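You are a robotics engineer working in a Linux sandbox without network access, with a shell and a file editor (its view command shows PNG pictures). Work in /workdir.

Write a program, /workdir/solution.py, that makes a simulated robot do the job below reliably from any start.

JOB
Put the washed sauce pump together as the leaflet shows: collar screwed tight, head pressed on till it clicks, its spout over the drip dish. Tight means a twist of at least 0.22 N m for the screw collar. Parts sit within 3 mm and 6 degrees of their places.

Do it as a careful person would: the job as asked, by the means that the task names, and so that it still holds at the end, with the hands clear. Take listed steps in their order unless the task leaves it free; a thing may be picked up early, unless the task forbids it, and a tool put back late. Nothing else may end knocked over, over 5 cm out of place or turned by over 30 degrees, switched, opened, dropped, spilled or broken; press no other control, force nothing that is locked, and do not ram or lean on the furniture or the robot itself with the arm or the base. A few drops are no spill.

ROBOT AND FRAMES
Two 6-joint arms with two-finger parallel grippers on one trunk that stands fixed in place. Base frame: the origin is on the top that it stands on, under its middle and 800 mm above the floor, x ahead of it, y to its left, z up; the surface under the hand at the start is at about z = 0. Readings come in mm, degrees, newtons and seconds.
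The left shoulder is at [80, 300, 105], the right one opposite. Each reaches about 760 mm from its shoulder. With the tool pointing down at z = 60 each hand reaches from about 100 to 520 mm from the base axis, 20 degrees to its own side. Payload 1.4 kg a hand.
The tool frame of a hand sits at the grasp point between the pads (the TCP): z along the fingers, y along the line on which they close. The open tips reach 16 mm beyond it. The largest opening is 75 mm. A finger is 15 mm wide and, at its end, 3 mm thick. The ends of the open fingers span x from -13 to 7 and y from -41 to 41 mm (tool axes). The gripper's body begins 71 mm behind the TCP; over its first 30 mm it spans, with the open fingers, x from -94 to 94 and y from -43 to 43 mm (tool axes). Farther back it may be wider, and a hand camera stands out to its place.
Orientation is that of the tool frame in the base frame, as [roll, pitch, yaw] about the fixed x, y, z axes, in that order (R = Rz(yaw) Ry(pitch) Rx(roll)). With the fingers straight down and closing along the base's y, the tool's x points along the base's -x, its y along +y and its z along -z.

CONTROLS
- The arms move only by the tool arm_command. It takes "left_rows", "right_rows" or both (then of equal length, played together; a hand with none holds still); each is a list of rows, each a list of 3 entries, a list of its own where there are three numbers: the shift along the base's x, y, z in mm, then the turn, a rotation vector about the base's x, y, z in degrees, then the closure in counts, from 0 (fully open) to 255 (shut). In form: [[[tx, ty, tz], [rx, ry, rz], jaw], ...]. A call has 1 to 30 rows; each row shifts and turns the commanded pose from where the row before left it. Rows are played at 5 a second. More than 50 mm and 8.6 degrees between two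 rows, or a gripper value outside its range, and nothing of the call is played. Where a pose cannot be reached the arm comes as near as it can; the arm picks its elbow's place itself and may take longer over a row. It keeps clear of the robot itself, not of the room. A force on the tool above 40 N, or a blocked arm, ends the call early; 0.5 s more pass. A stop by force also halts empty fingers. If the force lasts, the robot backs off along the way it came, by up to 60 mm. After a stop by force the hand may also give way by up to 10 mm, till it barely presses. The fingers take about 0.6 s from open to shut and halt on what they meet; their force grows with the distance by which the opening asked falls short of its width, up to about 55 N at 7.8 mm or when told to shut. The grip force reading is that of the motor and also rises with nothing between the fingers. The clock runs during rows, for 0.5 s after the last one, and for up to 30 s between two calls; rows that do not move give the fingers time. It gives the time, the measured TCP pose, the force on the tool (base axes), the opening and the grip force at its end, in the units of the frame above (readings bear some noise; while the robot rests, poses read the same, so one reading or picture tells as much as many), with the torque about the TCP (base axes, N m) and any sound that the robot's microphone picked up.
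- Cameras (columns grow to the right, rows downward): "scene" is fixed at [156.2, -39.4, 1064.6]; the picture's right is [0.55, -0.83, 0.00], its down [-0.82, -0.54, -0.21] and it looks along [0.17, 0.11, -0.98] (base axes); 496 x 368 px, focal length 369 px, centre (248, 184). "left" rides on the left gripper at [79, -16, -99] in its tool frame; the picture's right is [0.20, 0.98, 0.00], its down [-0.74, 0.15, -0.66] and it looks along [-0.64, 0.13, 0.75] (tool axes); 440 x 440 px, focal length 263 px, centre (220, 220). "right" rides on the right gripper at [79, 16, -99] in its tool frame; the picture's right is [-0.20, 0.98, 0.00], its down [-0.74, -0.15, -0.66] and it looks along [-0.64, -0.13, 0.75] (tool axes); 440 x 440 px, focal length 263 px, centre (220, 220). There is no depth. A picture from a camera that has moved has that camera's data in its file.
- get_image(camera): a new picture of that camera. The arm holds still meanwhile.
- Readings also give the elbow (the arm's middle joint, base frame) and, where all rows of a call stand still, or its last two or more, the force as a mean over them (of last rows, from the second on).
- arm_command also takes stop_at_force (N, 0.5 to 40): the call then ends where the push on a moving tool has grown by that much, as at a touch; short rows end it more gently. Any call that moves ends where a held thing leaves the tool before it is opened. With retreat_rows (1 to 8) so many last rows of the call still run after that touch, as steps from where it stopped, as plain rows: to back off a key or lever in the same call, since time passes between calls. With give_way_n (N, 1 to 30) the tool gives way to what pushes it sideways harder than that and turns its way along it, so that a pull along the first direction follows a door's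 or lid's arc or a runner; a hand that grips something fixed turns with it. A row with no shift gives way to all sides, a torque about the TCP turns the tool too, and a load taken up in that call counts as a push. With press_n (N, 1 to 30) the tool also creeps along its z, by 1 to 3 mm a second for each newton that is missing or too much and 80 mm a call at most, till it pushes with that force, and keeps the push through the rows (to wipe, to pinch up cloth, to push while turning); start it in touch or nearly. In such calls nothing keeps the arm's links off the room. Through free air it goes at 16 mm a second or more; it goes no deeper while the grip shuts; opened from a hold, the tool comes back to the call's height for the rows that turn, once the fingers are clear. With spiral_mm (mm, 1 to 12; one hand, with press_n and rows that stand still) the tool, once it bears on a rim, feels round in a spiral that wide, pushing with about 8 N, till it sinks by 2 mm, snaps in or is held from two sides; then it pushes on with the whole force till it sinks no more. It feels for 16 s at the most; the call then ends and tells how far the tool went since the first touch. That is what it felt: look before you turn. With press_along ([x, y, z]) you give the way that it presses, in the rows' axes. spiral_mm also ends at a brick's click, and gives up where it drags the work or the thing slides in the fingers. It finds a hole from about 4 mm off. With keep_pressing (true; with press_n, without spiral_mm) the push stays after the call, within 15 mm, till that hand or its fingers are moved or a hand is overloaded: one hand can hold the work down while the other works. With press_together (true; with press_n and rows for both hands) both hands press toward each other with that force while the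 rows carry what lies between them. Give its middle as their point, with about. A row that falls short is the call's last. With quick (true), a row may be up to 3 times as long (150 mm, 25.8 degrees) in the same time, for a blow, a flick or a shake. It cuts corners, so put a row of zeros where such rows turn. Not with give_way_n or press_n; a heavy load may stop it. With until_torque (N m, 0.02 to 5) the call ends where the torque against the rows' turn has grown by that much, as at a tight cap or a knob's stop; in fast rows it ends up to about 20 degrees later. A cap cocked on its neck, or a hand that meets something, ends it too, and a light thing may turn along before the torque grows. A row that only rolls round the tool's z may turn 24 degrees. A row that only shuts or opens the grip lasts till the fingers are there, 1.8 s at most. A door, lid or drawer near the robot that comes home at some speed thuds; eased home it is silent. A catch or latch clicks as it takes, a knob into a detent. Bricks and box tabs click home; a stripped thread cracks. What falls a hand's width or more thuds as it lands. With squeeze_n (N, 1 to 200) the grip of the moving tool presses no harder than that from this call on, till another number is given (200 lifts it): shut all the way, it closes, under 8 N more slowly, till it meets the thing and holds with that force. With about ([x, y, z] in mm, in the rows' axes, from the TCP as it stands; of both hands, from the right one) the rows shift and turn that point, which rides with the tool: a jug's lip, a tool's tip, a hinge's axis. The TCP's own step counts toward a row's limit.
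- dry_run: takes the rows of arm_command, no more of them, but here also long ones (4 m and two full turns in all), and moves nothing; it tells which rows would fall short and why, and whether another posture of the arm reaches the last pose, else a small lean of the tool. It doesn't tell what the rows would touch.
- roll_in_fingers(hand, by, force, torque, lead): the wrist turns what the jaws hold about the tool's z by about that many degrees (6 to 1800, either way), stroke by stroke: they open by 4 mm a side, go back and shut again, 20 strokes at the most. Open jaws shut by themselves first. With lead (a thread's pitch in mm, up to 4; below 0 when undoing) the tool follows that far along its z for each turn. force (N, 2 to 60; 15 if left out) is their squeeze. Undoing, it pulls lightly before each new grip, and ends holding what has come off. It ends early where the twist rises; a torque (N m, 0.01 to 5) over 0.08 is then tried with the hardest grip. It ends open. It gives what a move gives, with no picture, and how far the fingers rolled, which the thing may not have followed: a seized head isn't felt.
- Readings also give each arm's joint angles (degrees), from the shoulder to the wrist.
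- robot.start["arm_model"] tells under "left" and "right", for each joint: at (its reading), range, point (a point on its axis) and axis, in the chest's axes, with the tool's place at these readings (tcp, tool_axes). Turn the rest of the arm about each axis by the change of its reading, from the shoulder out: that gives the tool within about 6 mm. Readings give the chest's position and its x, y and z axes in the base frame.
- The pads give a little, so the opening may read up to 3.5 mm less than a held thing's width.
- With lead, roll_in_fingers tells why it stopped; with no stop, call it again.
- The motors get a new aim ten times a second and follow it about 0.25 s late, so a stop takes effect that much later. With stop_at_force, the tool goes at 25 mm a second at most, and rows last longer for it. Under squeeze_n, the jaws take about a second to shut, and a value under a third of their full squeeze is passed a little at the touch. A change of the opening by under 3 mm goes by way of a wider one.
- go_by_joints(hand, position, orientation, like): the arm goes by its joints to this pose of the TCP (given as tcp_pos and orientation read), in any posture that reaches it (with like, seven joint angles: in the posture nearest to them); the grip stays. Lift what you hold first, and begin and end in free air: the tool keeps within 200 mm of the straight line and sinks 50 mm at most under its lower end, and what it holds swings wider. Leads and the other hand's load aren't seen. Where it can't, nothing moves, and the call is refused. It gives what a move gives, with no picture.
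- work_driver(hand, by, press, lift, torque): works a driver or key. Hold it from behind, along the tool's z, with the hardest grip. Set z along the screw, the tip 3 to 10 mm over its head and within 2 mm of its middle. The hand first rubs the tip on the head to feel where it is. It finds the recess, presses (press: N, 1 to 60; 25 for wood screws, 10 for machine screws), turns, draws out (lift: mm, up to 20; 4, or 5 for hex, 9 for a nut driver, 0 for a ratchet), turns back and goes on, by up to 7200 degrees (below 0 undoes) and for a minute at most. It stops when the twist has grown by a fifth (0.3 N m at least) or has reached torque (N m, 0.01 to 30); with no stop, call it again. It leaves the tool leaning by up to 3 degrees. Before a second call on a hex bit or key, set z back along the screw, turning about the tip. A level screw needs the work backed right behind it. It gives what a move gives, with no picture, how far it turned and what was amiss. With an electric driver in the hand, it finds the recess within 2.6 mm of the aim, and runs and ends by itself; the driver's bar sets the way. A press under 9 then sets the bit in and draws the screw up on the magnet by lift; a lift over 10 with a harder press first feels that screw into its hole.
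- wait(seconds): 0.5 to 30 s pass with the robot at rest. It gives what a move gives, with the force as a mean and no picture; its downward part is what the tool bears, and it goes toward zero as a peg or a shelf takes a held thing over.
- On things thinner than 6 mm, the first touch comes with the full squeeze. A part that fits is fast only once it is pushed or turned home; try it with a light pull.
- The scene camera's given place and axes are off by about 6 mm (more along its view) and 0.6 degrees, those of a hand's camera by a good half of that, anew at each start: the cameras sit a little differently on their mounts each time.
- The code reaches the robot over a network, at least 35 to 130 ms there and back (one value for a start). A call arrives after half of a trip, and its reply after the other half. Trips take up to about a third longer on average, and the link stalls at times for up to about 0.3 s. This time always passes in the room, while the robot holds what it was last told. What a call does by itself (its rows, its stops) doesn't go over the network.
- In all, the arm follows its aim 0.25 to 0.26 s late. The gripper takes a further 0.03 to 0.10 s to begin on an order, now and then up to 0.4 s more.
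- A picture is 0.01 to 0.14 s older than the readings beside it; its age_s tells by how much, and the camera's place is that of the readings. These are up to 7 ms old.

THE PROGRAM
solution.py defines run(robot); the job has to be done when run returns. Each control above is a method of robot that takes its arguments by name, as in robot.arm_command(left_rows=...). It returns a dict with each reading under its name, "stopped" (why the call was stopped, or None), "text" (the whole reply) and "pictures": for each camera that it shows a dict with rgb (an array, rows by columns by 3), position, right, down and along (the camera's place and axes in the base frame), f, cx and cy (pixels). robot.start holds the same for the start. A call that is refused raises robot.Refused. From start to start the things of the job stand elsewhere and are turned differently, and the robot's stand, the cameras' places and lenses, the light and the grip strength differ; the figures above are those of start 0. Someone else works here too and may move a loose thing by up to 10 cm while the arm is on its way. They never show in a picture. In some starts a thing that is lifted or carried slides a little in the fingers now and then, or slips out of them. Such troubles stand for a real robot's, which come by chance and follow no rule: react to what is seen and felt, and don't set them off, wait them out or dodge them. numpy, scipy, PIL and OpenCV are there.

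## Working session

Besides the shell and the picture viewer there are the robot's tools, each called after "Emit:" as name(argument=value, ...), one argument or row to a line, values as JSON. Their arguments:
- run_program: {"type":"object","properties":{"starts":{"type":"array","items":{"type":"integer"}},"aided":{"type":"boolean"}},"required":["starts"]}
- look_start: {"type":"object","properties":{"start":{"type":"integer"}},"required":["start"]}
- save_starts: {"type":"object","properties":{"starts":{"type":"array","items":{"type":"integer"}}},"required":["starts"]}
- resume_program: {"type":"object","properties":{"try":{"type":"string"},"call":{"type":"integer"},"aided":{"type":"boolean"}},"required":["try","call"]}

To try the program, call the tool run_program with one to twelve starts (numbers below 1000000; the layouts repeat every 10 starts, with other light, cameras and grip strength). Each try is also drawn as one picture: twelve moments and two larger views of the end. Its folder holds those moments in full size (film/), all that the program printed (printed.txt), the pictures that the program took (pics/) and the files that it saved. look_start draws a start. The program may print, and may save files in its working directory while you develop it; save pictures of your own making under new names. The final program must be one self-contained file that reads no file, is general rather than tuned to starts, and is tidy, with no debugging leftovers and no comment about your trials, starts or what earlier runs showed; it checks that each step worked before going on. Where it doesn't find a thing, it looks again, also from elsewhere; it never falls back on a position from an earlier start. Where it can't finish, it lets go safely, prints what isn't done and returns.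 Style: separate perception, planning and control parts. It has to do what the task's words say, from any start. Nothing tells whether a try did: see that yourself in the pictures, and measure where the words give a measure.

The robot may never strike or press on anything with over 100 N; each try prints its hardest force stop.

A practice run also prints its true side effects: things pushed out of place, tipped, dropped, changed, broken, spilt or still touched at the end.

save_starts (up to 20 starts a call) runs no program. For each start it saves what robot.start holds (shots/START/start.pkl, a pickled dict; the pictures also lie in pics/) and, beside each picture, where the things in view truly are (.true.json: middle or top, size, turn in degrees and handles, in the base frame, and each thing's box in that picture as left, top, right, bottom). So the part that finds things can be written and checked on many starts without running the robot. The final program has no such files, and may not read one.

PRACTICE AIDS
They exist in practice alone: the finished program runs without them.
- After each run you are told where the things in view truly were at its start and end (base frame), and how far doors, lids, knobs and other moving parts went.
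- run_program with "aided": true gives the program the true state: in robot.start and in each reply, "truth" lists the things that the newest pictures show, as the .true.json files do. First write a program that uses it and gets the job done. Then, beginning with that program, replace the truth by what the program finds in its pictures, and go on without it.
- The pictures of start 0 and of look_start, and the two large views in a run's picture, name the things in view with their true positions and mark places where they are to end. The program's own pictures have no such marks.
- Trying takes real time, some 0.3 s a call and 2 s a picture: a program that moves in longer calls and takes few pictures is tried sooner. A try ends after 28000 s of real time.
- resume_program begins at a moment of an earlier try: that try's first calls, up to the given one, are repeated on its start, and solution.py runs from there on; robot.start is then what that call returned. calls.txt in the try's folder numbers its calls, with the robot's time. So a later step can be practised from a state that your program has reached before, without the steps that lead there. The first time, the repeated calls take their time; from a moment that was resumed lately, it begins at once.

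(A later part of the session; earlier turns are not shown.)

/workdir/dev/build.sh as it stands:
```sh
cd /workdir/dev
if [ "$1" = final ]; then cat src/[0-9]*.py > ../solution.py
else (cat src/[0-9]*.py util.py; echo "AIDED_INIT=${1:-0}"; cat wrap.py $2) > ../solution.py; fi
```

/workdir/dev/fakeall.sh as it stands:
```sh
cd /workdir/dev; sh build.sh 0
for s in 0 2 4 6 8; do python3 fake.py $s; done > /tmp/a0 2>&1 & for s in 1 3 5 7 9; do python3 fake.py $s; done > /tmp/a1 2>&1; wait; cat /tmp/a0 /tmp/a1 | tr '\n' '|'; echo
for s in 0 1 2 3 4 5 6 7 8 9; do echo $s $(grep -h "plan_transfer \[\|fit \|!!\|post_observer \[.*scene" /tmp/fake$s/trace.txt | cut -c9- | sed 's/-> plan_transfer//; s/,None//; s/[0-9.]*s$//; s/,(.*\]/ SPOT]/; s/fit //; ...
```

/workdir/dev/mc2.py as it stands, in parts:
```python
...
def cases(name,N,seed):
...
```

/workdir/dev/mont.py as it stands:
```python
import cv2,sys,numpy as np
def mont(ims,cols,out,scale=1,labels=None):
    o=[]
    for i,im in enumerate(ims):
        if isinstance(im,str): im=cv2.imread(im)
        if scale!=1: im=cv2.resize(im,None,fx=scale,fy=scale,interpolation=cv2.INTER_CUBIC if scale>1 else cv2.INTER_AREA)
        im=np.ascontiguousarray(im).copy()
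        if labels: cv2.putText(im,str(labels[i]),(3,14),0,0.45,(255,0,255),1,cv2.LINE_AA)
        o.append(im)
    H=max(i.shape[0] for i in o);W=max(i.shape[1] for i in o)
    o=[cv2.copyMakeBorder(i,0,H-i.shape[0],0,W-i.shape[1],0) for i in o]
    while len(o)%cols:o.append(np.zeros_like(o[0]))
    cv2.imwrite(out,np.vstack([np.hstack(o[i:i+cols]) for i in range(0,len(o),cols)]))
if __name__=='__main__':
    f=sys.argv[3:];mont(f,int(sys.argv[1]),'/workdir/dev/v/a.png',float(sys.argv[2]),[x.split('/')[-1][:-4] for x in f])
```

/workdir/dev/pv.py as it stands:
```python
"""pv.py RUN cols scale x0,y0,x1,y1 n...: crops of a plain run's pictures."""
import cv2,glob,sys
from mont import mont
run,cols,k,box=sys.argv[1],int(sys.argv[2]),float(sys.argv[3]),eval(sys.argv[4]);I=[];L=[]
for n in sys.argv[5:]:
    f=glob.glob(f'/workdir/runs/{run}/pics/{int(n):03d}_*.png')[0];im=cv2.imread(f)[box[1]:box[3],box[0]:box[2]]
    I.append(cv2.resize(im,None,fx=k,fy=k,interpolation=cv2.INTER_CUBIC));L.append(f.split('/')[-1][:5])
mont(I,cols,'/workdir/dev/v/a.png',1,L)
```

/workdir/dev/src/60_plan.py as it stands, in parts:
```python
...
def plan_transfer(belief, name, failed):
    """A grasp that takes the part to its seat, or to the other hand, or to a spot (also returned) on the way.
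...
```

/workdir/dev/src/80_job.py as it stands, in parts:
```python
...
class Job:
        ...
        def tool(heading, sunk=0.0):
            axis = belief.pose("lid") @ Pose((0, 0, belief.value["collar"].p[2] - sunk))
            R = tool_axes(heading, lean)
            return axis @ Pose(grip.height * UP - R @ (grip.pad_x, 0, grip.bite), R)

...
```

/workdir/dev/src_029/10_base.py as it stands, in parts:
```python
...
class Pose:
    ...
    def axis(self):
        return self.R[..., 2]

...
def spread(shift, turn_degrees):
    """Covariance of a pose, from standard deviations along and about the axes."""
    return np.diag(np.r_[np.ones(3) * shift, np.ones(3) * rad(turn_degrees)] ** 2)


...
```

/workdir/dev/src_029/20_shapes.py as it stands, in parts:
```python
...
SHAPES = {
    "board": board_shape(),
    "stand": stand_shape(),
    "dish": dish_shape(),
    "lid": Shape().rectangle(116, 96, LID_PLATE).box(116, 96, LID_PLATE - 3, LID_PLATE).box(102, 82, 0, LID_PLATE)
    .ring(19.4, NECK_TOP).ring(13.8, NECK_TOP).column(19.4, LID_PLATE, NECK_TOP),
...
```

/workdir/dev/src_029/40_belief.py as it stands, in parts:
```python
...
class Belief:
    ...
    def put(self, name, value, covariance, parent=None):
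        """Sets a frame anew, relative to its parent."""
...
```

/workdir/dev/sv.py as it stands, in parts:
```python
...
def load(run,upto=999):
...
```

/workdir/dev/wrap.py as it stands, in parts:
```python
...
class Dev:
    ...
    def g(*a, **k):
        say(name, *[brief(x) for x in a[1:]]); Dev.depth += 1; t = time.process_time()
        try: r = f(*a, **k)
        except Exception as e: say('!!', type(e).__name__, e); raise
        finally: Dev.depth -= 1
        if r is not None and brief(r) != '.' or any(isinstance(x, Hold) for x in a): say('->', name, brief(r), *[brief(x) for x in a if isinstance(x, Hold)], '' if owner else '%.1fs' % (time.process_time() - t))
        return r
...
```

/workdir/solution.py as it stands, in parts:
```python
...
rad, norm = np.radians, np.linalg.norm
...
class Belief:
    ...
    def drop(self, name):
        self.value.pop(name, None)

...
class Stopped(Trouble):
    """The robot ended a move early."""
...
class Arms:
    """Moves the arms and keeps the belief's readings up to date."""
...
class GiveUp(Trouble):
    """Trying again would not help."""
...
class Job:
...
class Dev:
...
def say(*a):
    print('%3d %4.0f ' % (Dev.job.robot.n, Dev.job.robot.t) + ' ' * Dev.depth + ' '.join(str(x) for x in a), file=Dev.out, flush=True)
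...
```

```bash
cd /workdir/dev; cat x_drop.py; cat > mc3.py <<'EOF'
from mc2 import *
name=sys.argv[1]
for L,k,B,pose in cases(name,int(sys.argv[2]),int(sys.argv[3])):
    o=[]
    for _ in range(4):
        try: g,s=plan_transfer(B,name,[])
        except Trouble: o.append('FAIL');break
        T=B.pose(name)@g.tool
        o.append('m%.1f %s h%.0f lean%.0f down%.0f'%(g.merit,g.hand[0],g.grip.height,np.degrees(np.arctan2(g.tool.R[2,0],-g.tool.R[2,2])),np.degrees(np.arccos(-T.axis[2]))))
        if s is None: break
        o.append('-> %s %s'%(s(SHAPES[name].middle).round(),s.axis.round(1)));B.put(name,s,spread(1,1))
    print(L,pose(SHAPES[name].middle).round(),' '.join(o),flush=True)
EOF
(timeout 170 python3 mc3.py piston 5 2 > /tmp/m1 &  timeout 170 python3 mc3.py piston 5 3 > /tmp/m2; wait); cat /tmp/m1 /tmp/m2
```

```text
_travel, _run = Arms.travel, Job.run
def _r(job):
    Dev.rng = np.random.default_rng(int(abs(job.robot.start['pictures']['scene']['position'][0]) * 1000 + abs(job.robot.start['right_tcp_pos'][2]) * 10))
    Dev.drop = {n for n, p in dict(dish=.7, lid=.6, collar=.7, head=.8, barrel=.12, spring=.12, piston=.12).items() if Dev.rng.random() < p}
    say('DROPS', Dev.drop); _run(job)
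def _t(A, hand, *a, **k):
    hold = Dev.job.hold
    if hold and hold.hand == hand and hold.name in Dev.drop:
        Dev.drop.remove(hold.name)
        def play(hand, postures, openings=None):
            del A.play
            n = int(Dev.rng.integers(0, 8)); op = [0] * n + [hold.grip.width + 10] * 3 + [0] * 4
            A.play(hand, np.vstack([postures] + [postures[-1:]] * 15)[:len(op)], op)
            raise Stopped('dev drop: the held thing left the tool')
        A.play = play
    _travel(A, hand, *a, **k)
Arms.travel, Job.run = _t, _r
8 [435. -51.  56.] m4.5 l h45 lean95 down10 -> [212.  20.  62.] [ 0.9  0.5 -0.1] m9.8 l h62 lean-90 down4
0 [ 456. -100.   56.] m-4.1 r h6 lean72 down24 -> [312. 100.  62.] [-0.9 -0.5 -0.1] m10.0 l h62 lean-90 down4
9 [338.  67.  62.] m6.7 l h62 lean-100 down6
5 [525. -50.  56.] m5.7 l h45 lean55 down39 -> [397.  65.  91.] [0. 0. 1.] m15.5 r h62 lean-30 down30
7 [455. 181.  62.] m11.9 l h6 lean-107 down13 -> [260.  16.  62.] [ 0.5 -0.9 -0.1] m10.0 r h62 lean-90 down4
0 [450. -95.  56.] FAIL
2 [422. 235.  62.] m11.8 l h6 lean80 down14 -> [292.  55.  62.] [ 0.5  0.9 -0.1] m10.1 l h62 lean-90 down4
1 [413.  12.  56.] m5.0 l h62 lean-90 down4
1 [412.  47.  62.] m11.1 l h62 lean-90 down11
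0 [ 494. -108.   56.] m6.6 r h45 lean-115 down21 -> [312. 100.  62.] [ 0.5  0.9 -0.1] m10.0 l h62 lean-90 down4
```

```bash
cd /workdir; ls runs/030_start111/pics/*.png | sed 's/.*\///; s/.png//; s/_left/l/; s/_right/r/; s/_scene/S/' | tr '\n' ' '; echo; for s in 112 119; do f=$(ls runs/030_start$s/pics/*scene.json | head -1); python3 -c "import json;print(json.load(open('$f'))['position'])"; done
```

```text
000l 000r 000S 005S 007l 012l 015l 017l 020l 022l 025l 029r 031r 034r 036r 038r 041r 043r 045r 048r 050r 052r 056l 059l 065l 069l 078l 082r 084r 090r 094r 095l 097r 098l 104r 105l 109r 110l 113l 116l 120l 124l 125r 127l 128r 134l 135r 138l 139r 143r 145r 149r 153r 154l 156r 157l 163r 164l 167r 168l 172r 174r 178r 182r 183l 185r 186l 190r 191l 197l 199l 204l 207l 208r 210l 211r 217l 218r 223r 225r 231r 234r 235l 237r 238l 244r 245l 248r 249l 252l 255l 259l 262l 263r 265l 266r 273l 274r 277l 278r 281r 287r 293r 300r 306r 312r 319r 325r 332r 338r 344r 351r 357r 370r 372r 374r 380r 384r 385l 387r 388l 395r 396l 398r 399l 407r 408l 410r 411l 418r 419l 421r 422l 429r 430l 432r 433l 441r 442l 444r 445l 452r 453l 455r 456l 464r 465l 467r 468l 475r 476l 478r 479l 487r 488l 491r 492l 499r 500l 502r 503l 510r 511l 516r 517l 520r 521l 532r 533l 535r 536l 539r 540l 543r 547l 549l 551l 555l 558l 561r 564l 566l 568l 572l 575l 579r 582l 585r 
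[85.0, -9.8, 1056.0]
[28.4, -28.9, 1026.4]
```

View /workdir/runs/030_start111/film.png

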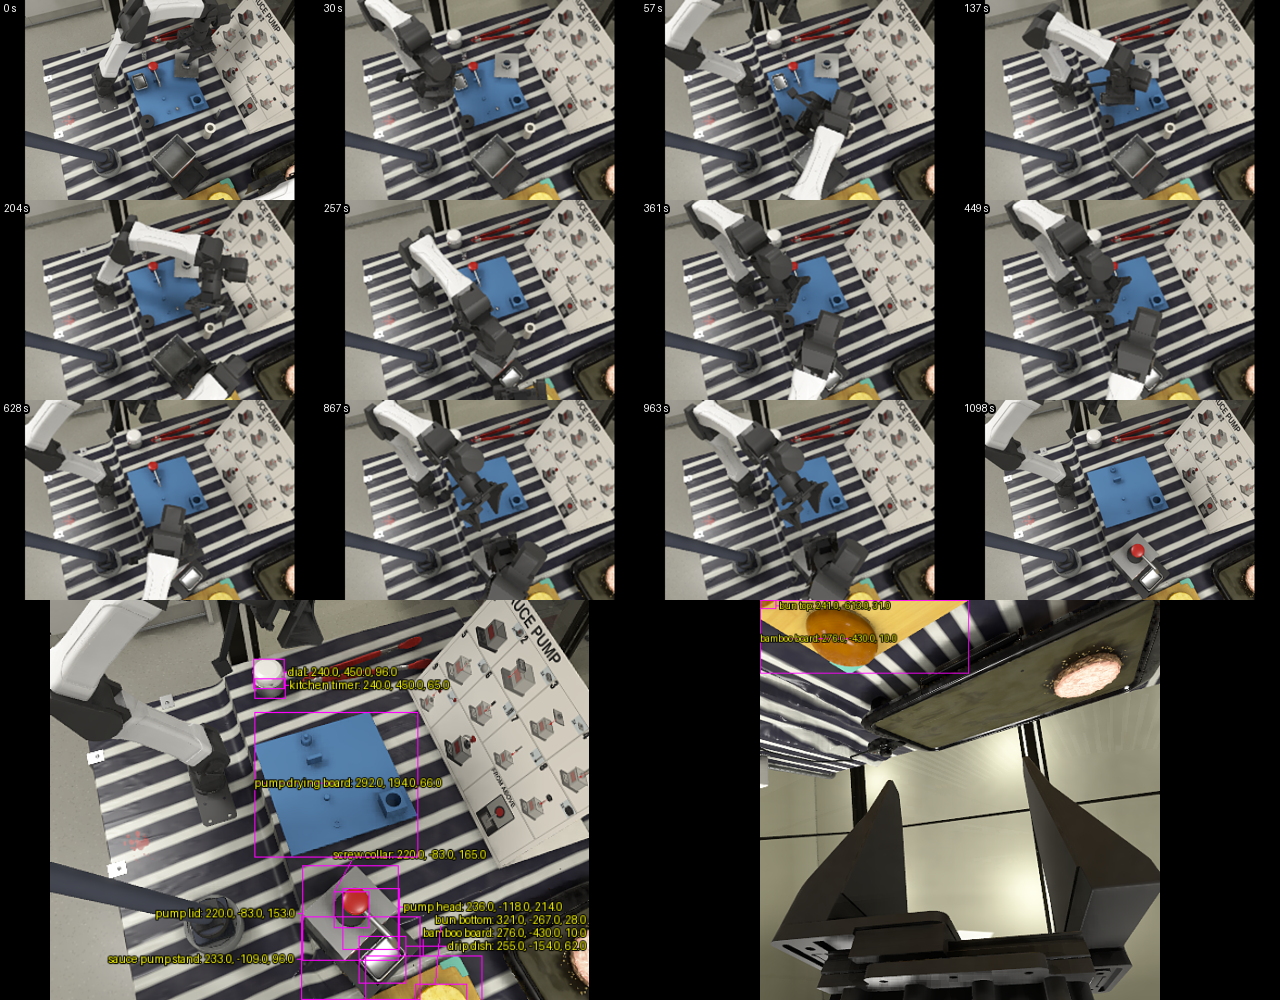

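```bash
cd /workdir/dev; python3 pv.py 030_start111 5 1.6 125,90,315,300 385 388 399 411 422 433 488 503 511 521 533 536 540 384 520
```

```text
(no output)
```

View /workdir/dev/v/a.png

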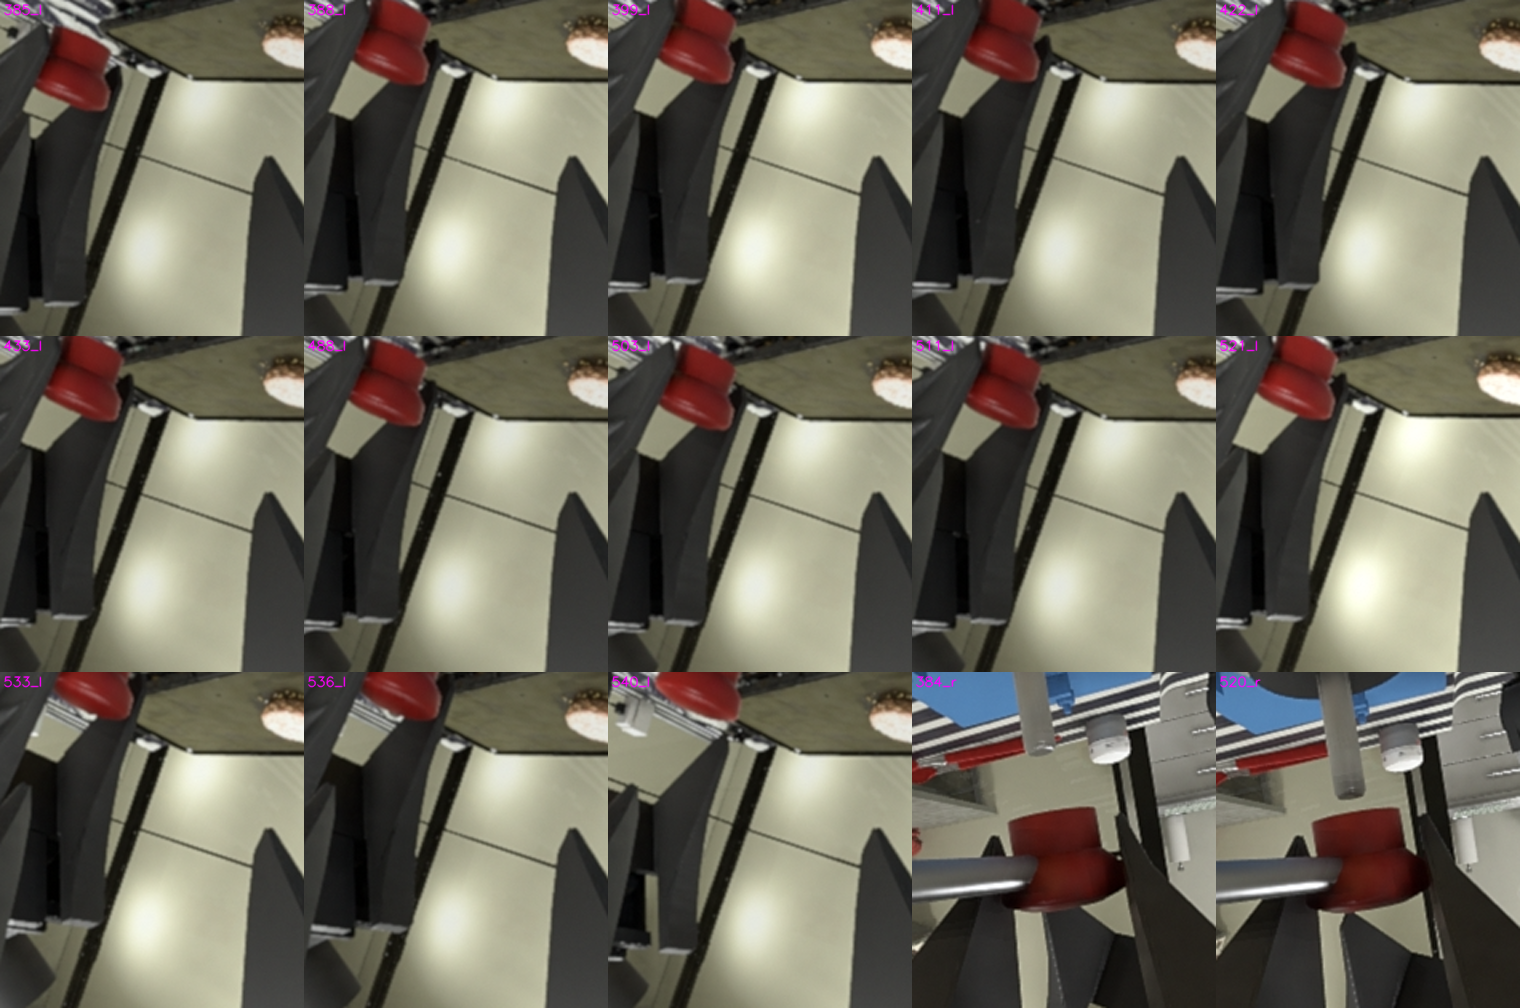

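```bash
cd /workdir/dev; python3 pv.py 030_start111 6 2 110,0,235,150 385 388 396 399 408 411 419 422 430 433 442 445 453 456 465 468 476 479 488 503 511 517 521 533; cp v/a.png v/b.png;  python3 pv.py 030_start111 6 2 150,60,275,210 384 387 395 398 407 410 418 421 429 432 441 444 452 455 464 467 475 478 487 502 510 516 520 532
```

```text
(no output)
```

View /workdir/dev/v/b.png

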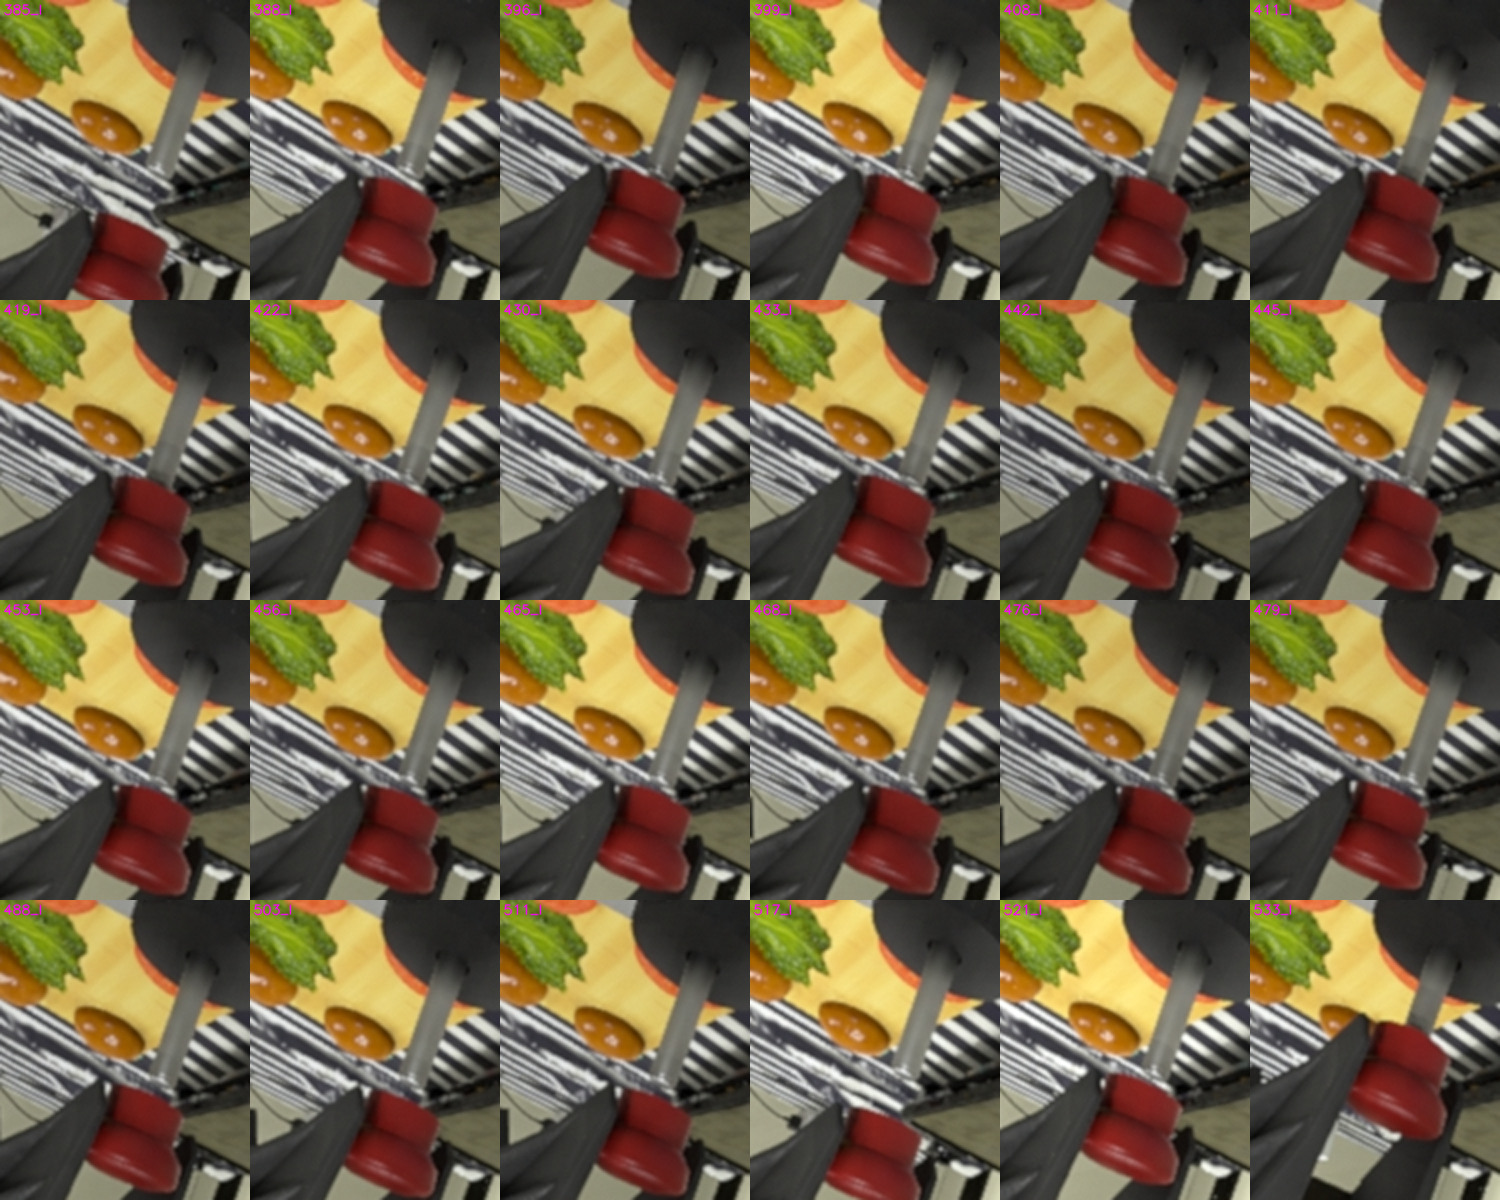

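View /workdir/dev/v/a.png

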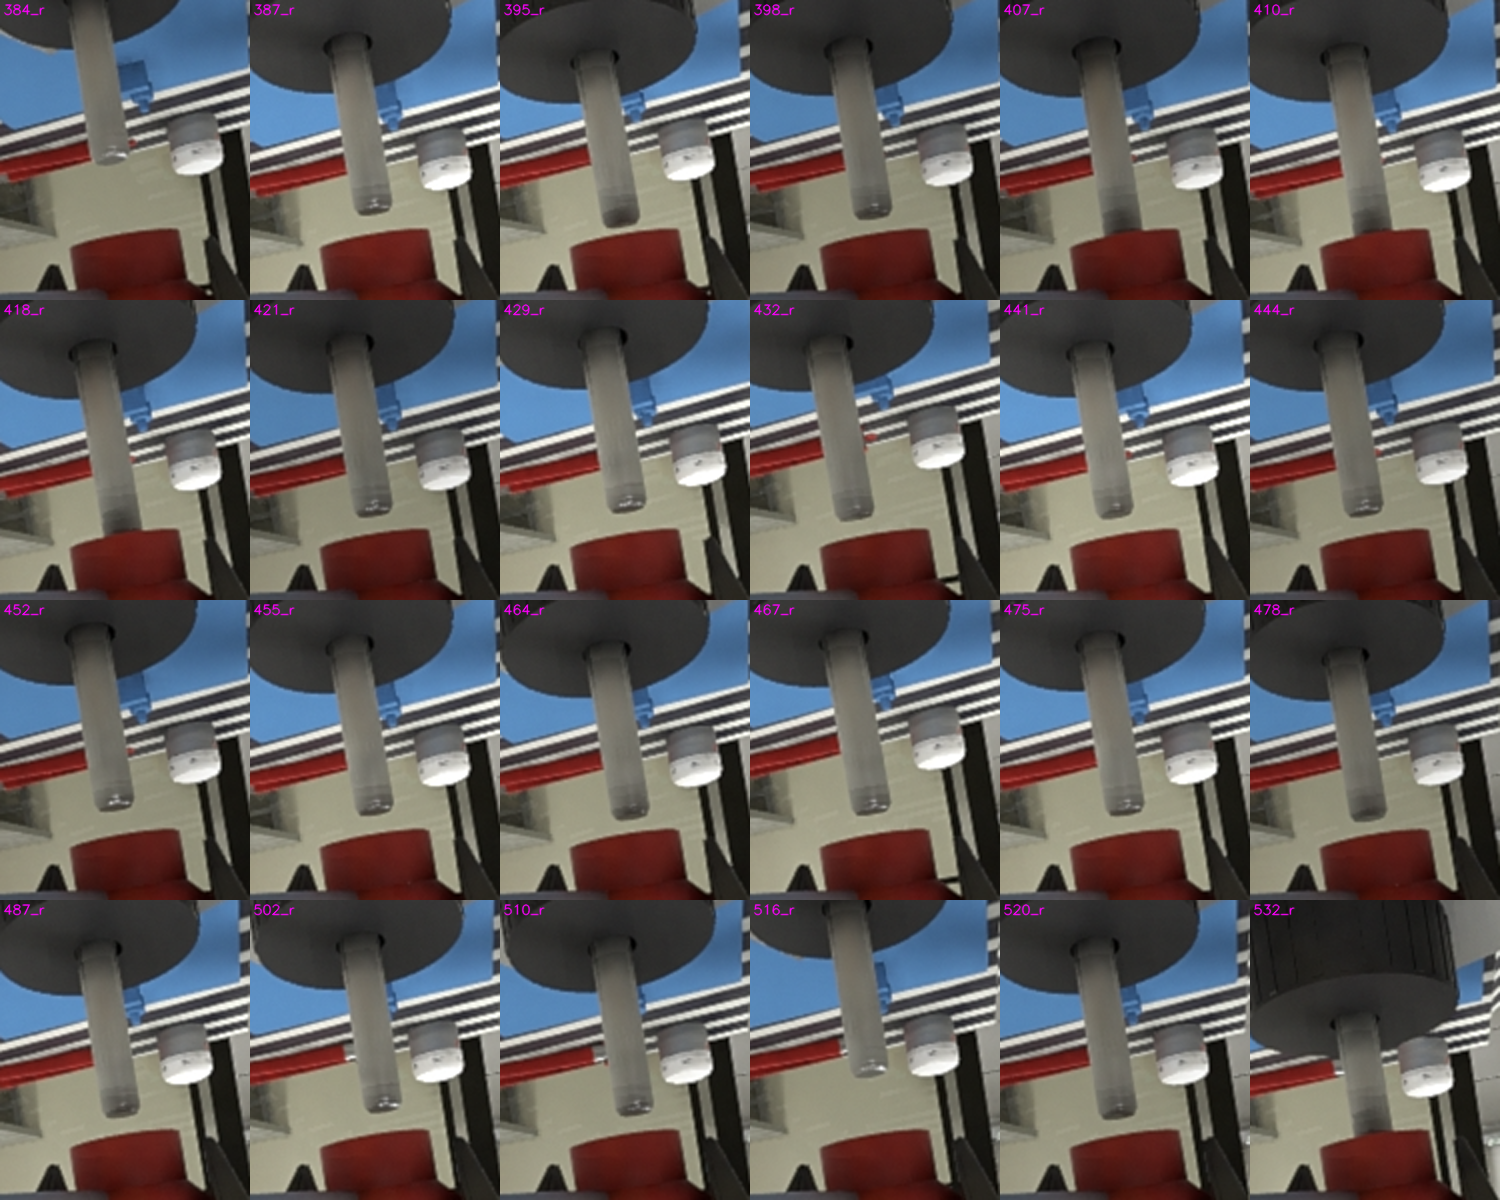

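```bash
cd /workdir/dev; python3 -c "
import json,glob
for s in (111,112,119): print(json.load(open('/workdir/runs/030_start%d/pics/000_scene.json'%s))['position'])"
cat > x_drop2.py <<'EOF'

_travel, _run, _screw = Arms.travel, Job.run, Job.fit
def _r(job):
    p = job.robot.start['pictures']['scene']['position']
    Dev.rng = np.random.default_rng(int(abs(p[0]) * 1000 + abs(job.robot.start['right_tcp_pos'][2]) * 10))
    Dev.natural = any(norm(np.subtract(p, q)) < .5 for q in NATURAL)
    Dev.drop = set() if Dev.natural else {n for n, p in dict(barrel=.3, spring=.3, piston=1).items() if Dev.rng.random() < p}
    say('DROPS', Dev.drop); _run(job)
def _f(job, name):
    if name == 'collar' and not Dev.natural: raise GiveUp('practice ends here')
    _screw(job, name)
def _t(A, hand, *a, **k):
    hold = Dev.job.hold
    if hold and hold.hand == hand and hold.name in Dev.drop:
        Dev.drop.remove(hold.name)
        def play(hand, postures, openings=None):
            del A.play
            n = int(Dev.rng.integers(0, 4)); op = [0] * n + [hold.grip.width + 10] * 3 + [0] * 4
            A.play(hand, np.vstack([postures] + [postures[-1:]] * 15)[:len(op)], op)
            raise Stopped('dev drop: the held thing left the tool')
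        A.play = play
    _travel(A, hand, *a, **k)
Arms.travel, Job.run, Job.fit = _t, _r, _f
EOF
python3 -c "
import json
print('NATURAL =',[json.load(open('/workdir/runs/030_start%d/pics/000_scene.json'%s))['position'] for s in (111,112,119)])" >> x_drop2.py
sh fakeall.sh > /tmp/fake_after.txt 2>&1; head -1 /tmp/fake_after.txt; diff <(tail -10 /tmp/fake_before.txt) <(tail -10 /tmp/fake_after.txt); grep -h -A4 "inspect stand" /tmp/fake[0-3]/trace.txt | cut -c1-150; sh build.sh 0 x_drop2.py; python3 -m py_compile ../solution.py
```

```text
[100.0, -276.0, 1014.8]
[85.0, -9.8, 1056.0]
[28.4, -28.9, 1026.4]
0 t 523 pics 111 calls 277 cpu 29|2 t 555 pics 116 calls 294 cpu 36|4 t 511 pics 111 calls 277 cpu 29|6 t 551 pics 116 calls 294 cpu 37|8 t 506 pics 111 calls 274 cpu 34|1 t 545 pics 116 calls 292 cpu 41|3 t 543 pics 116 calls 293 cpu 36|5 t 559 pics 116 calls 295 cpu 40|7 t 544 pics 116 calls 294 cpu 33|9 t 547 pics 116 calls 294 cpu 41|
 43   88  inspect stand . 1.00
 43   88   plan_view right stand . .
 44   93   . r 21 at (302.8 -181.4 195.0) lag (0.0 0.0 -0.0) (-0.0 -0.0 -0.0) F (-0.4 -0.3 0.0) T (-0.01 0.01 0.01) gap 75.0 0.0   
 45   93   look r boar:0.90/109 stan:0.90/386 lid:0.90/46
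 45   93  -> inspect True 
--
 40   75  inspect stand . 1.00
 40   75   plan_view right stand . .
 41   78   . r 13 at (225.9 -143.7 195.2) lag (0.0 0.0 -0.0) (-0.0 0.0 -0.0) F (-0.1 0.3 0.1) T (0.02 -0.02 0.02) gap 75.0 0.1   
 42   78   look r boar:0.90/74 stan:0.90/242 lid:0.90/27 barr:0.90/35 ball:0.90/14
 42   78  -> inspect True 
--
 41   81  inspect stand . 1.00
 41   81   plan_view right stand . .
 42   85   . r 13 at (329.4 -159.5 197.0) lag (0.0 0.0 0.0) (0.0 0.0 0.0) F (-0.3 0.9 -1.2) T (0.01 0.00 0.03) gap 75.0 0.1   
 43   85   look r boar:0.90/114 stan:0.90/372 barr:0.90/80 pist:0.90/57
 43   85  -> inspect True 
--
 40   75  inspect stand . 1.00
 40   75   plan_view right stand . .
 41   80   . r 23 at (343.0 -155.3 195.8) lag (-0.0 0.0 -0.0) (0.0 0.0 -0.0) F (-0.3 0.2 -0.4) T (0.01 0.01 0.01) gap 75.0 0.0   
 42   80   look r boar:0.90/21 stan:0.90/386 barr:0.90/33
 42   80  -> inspect True 
```

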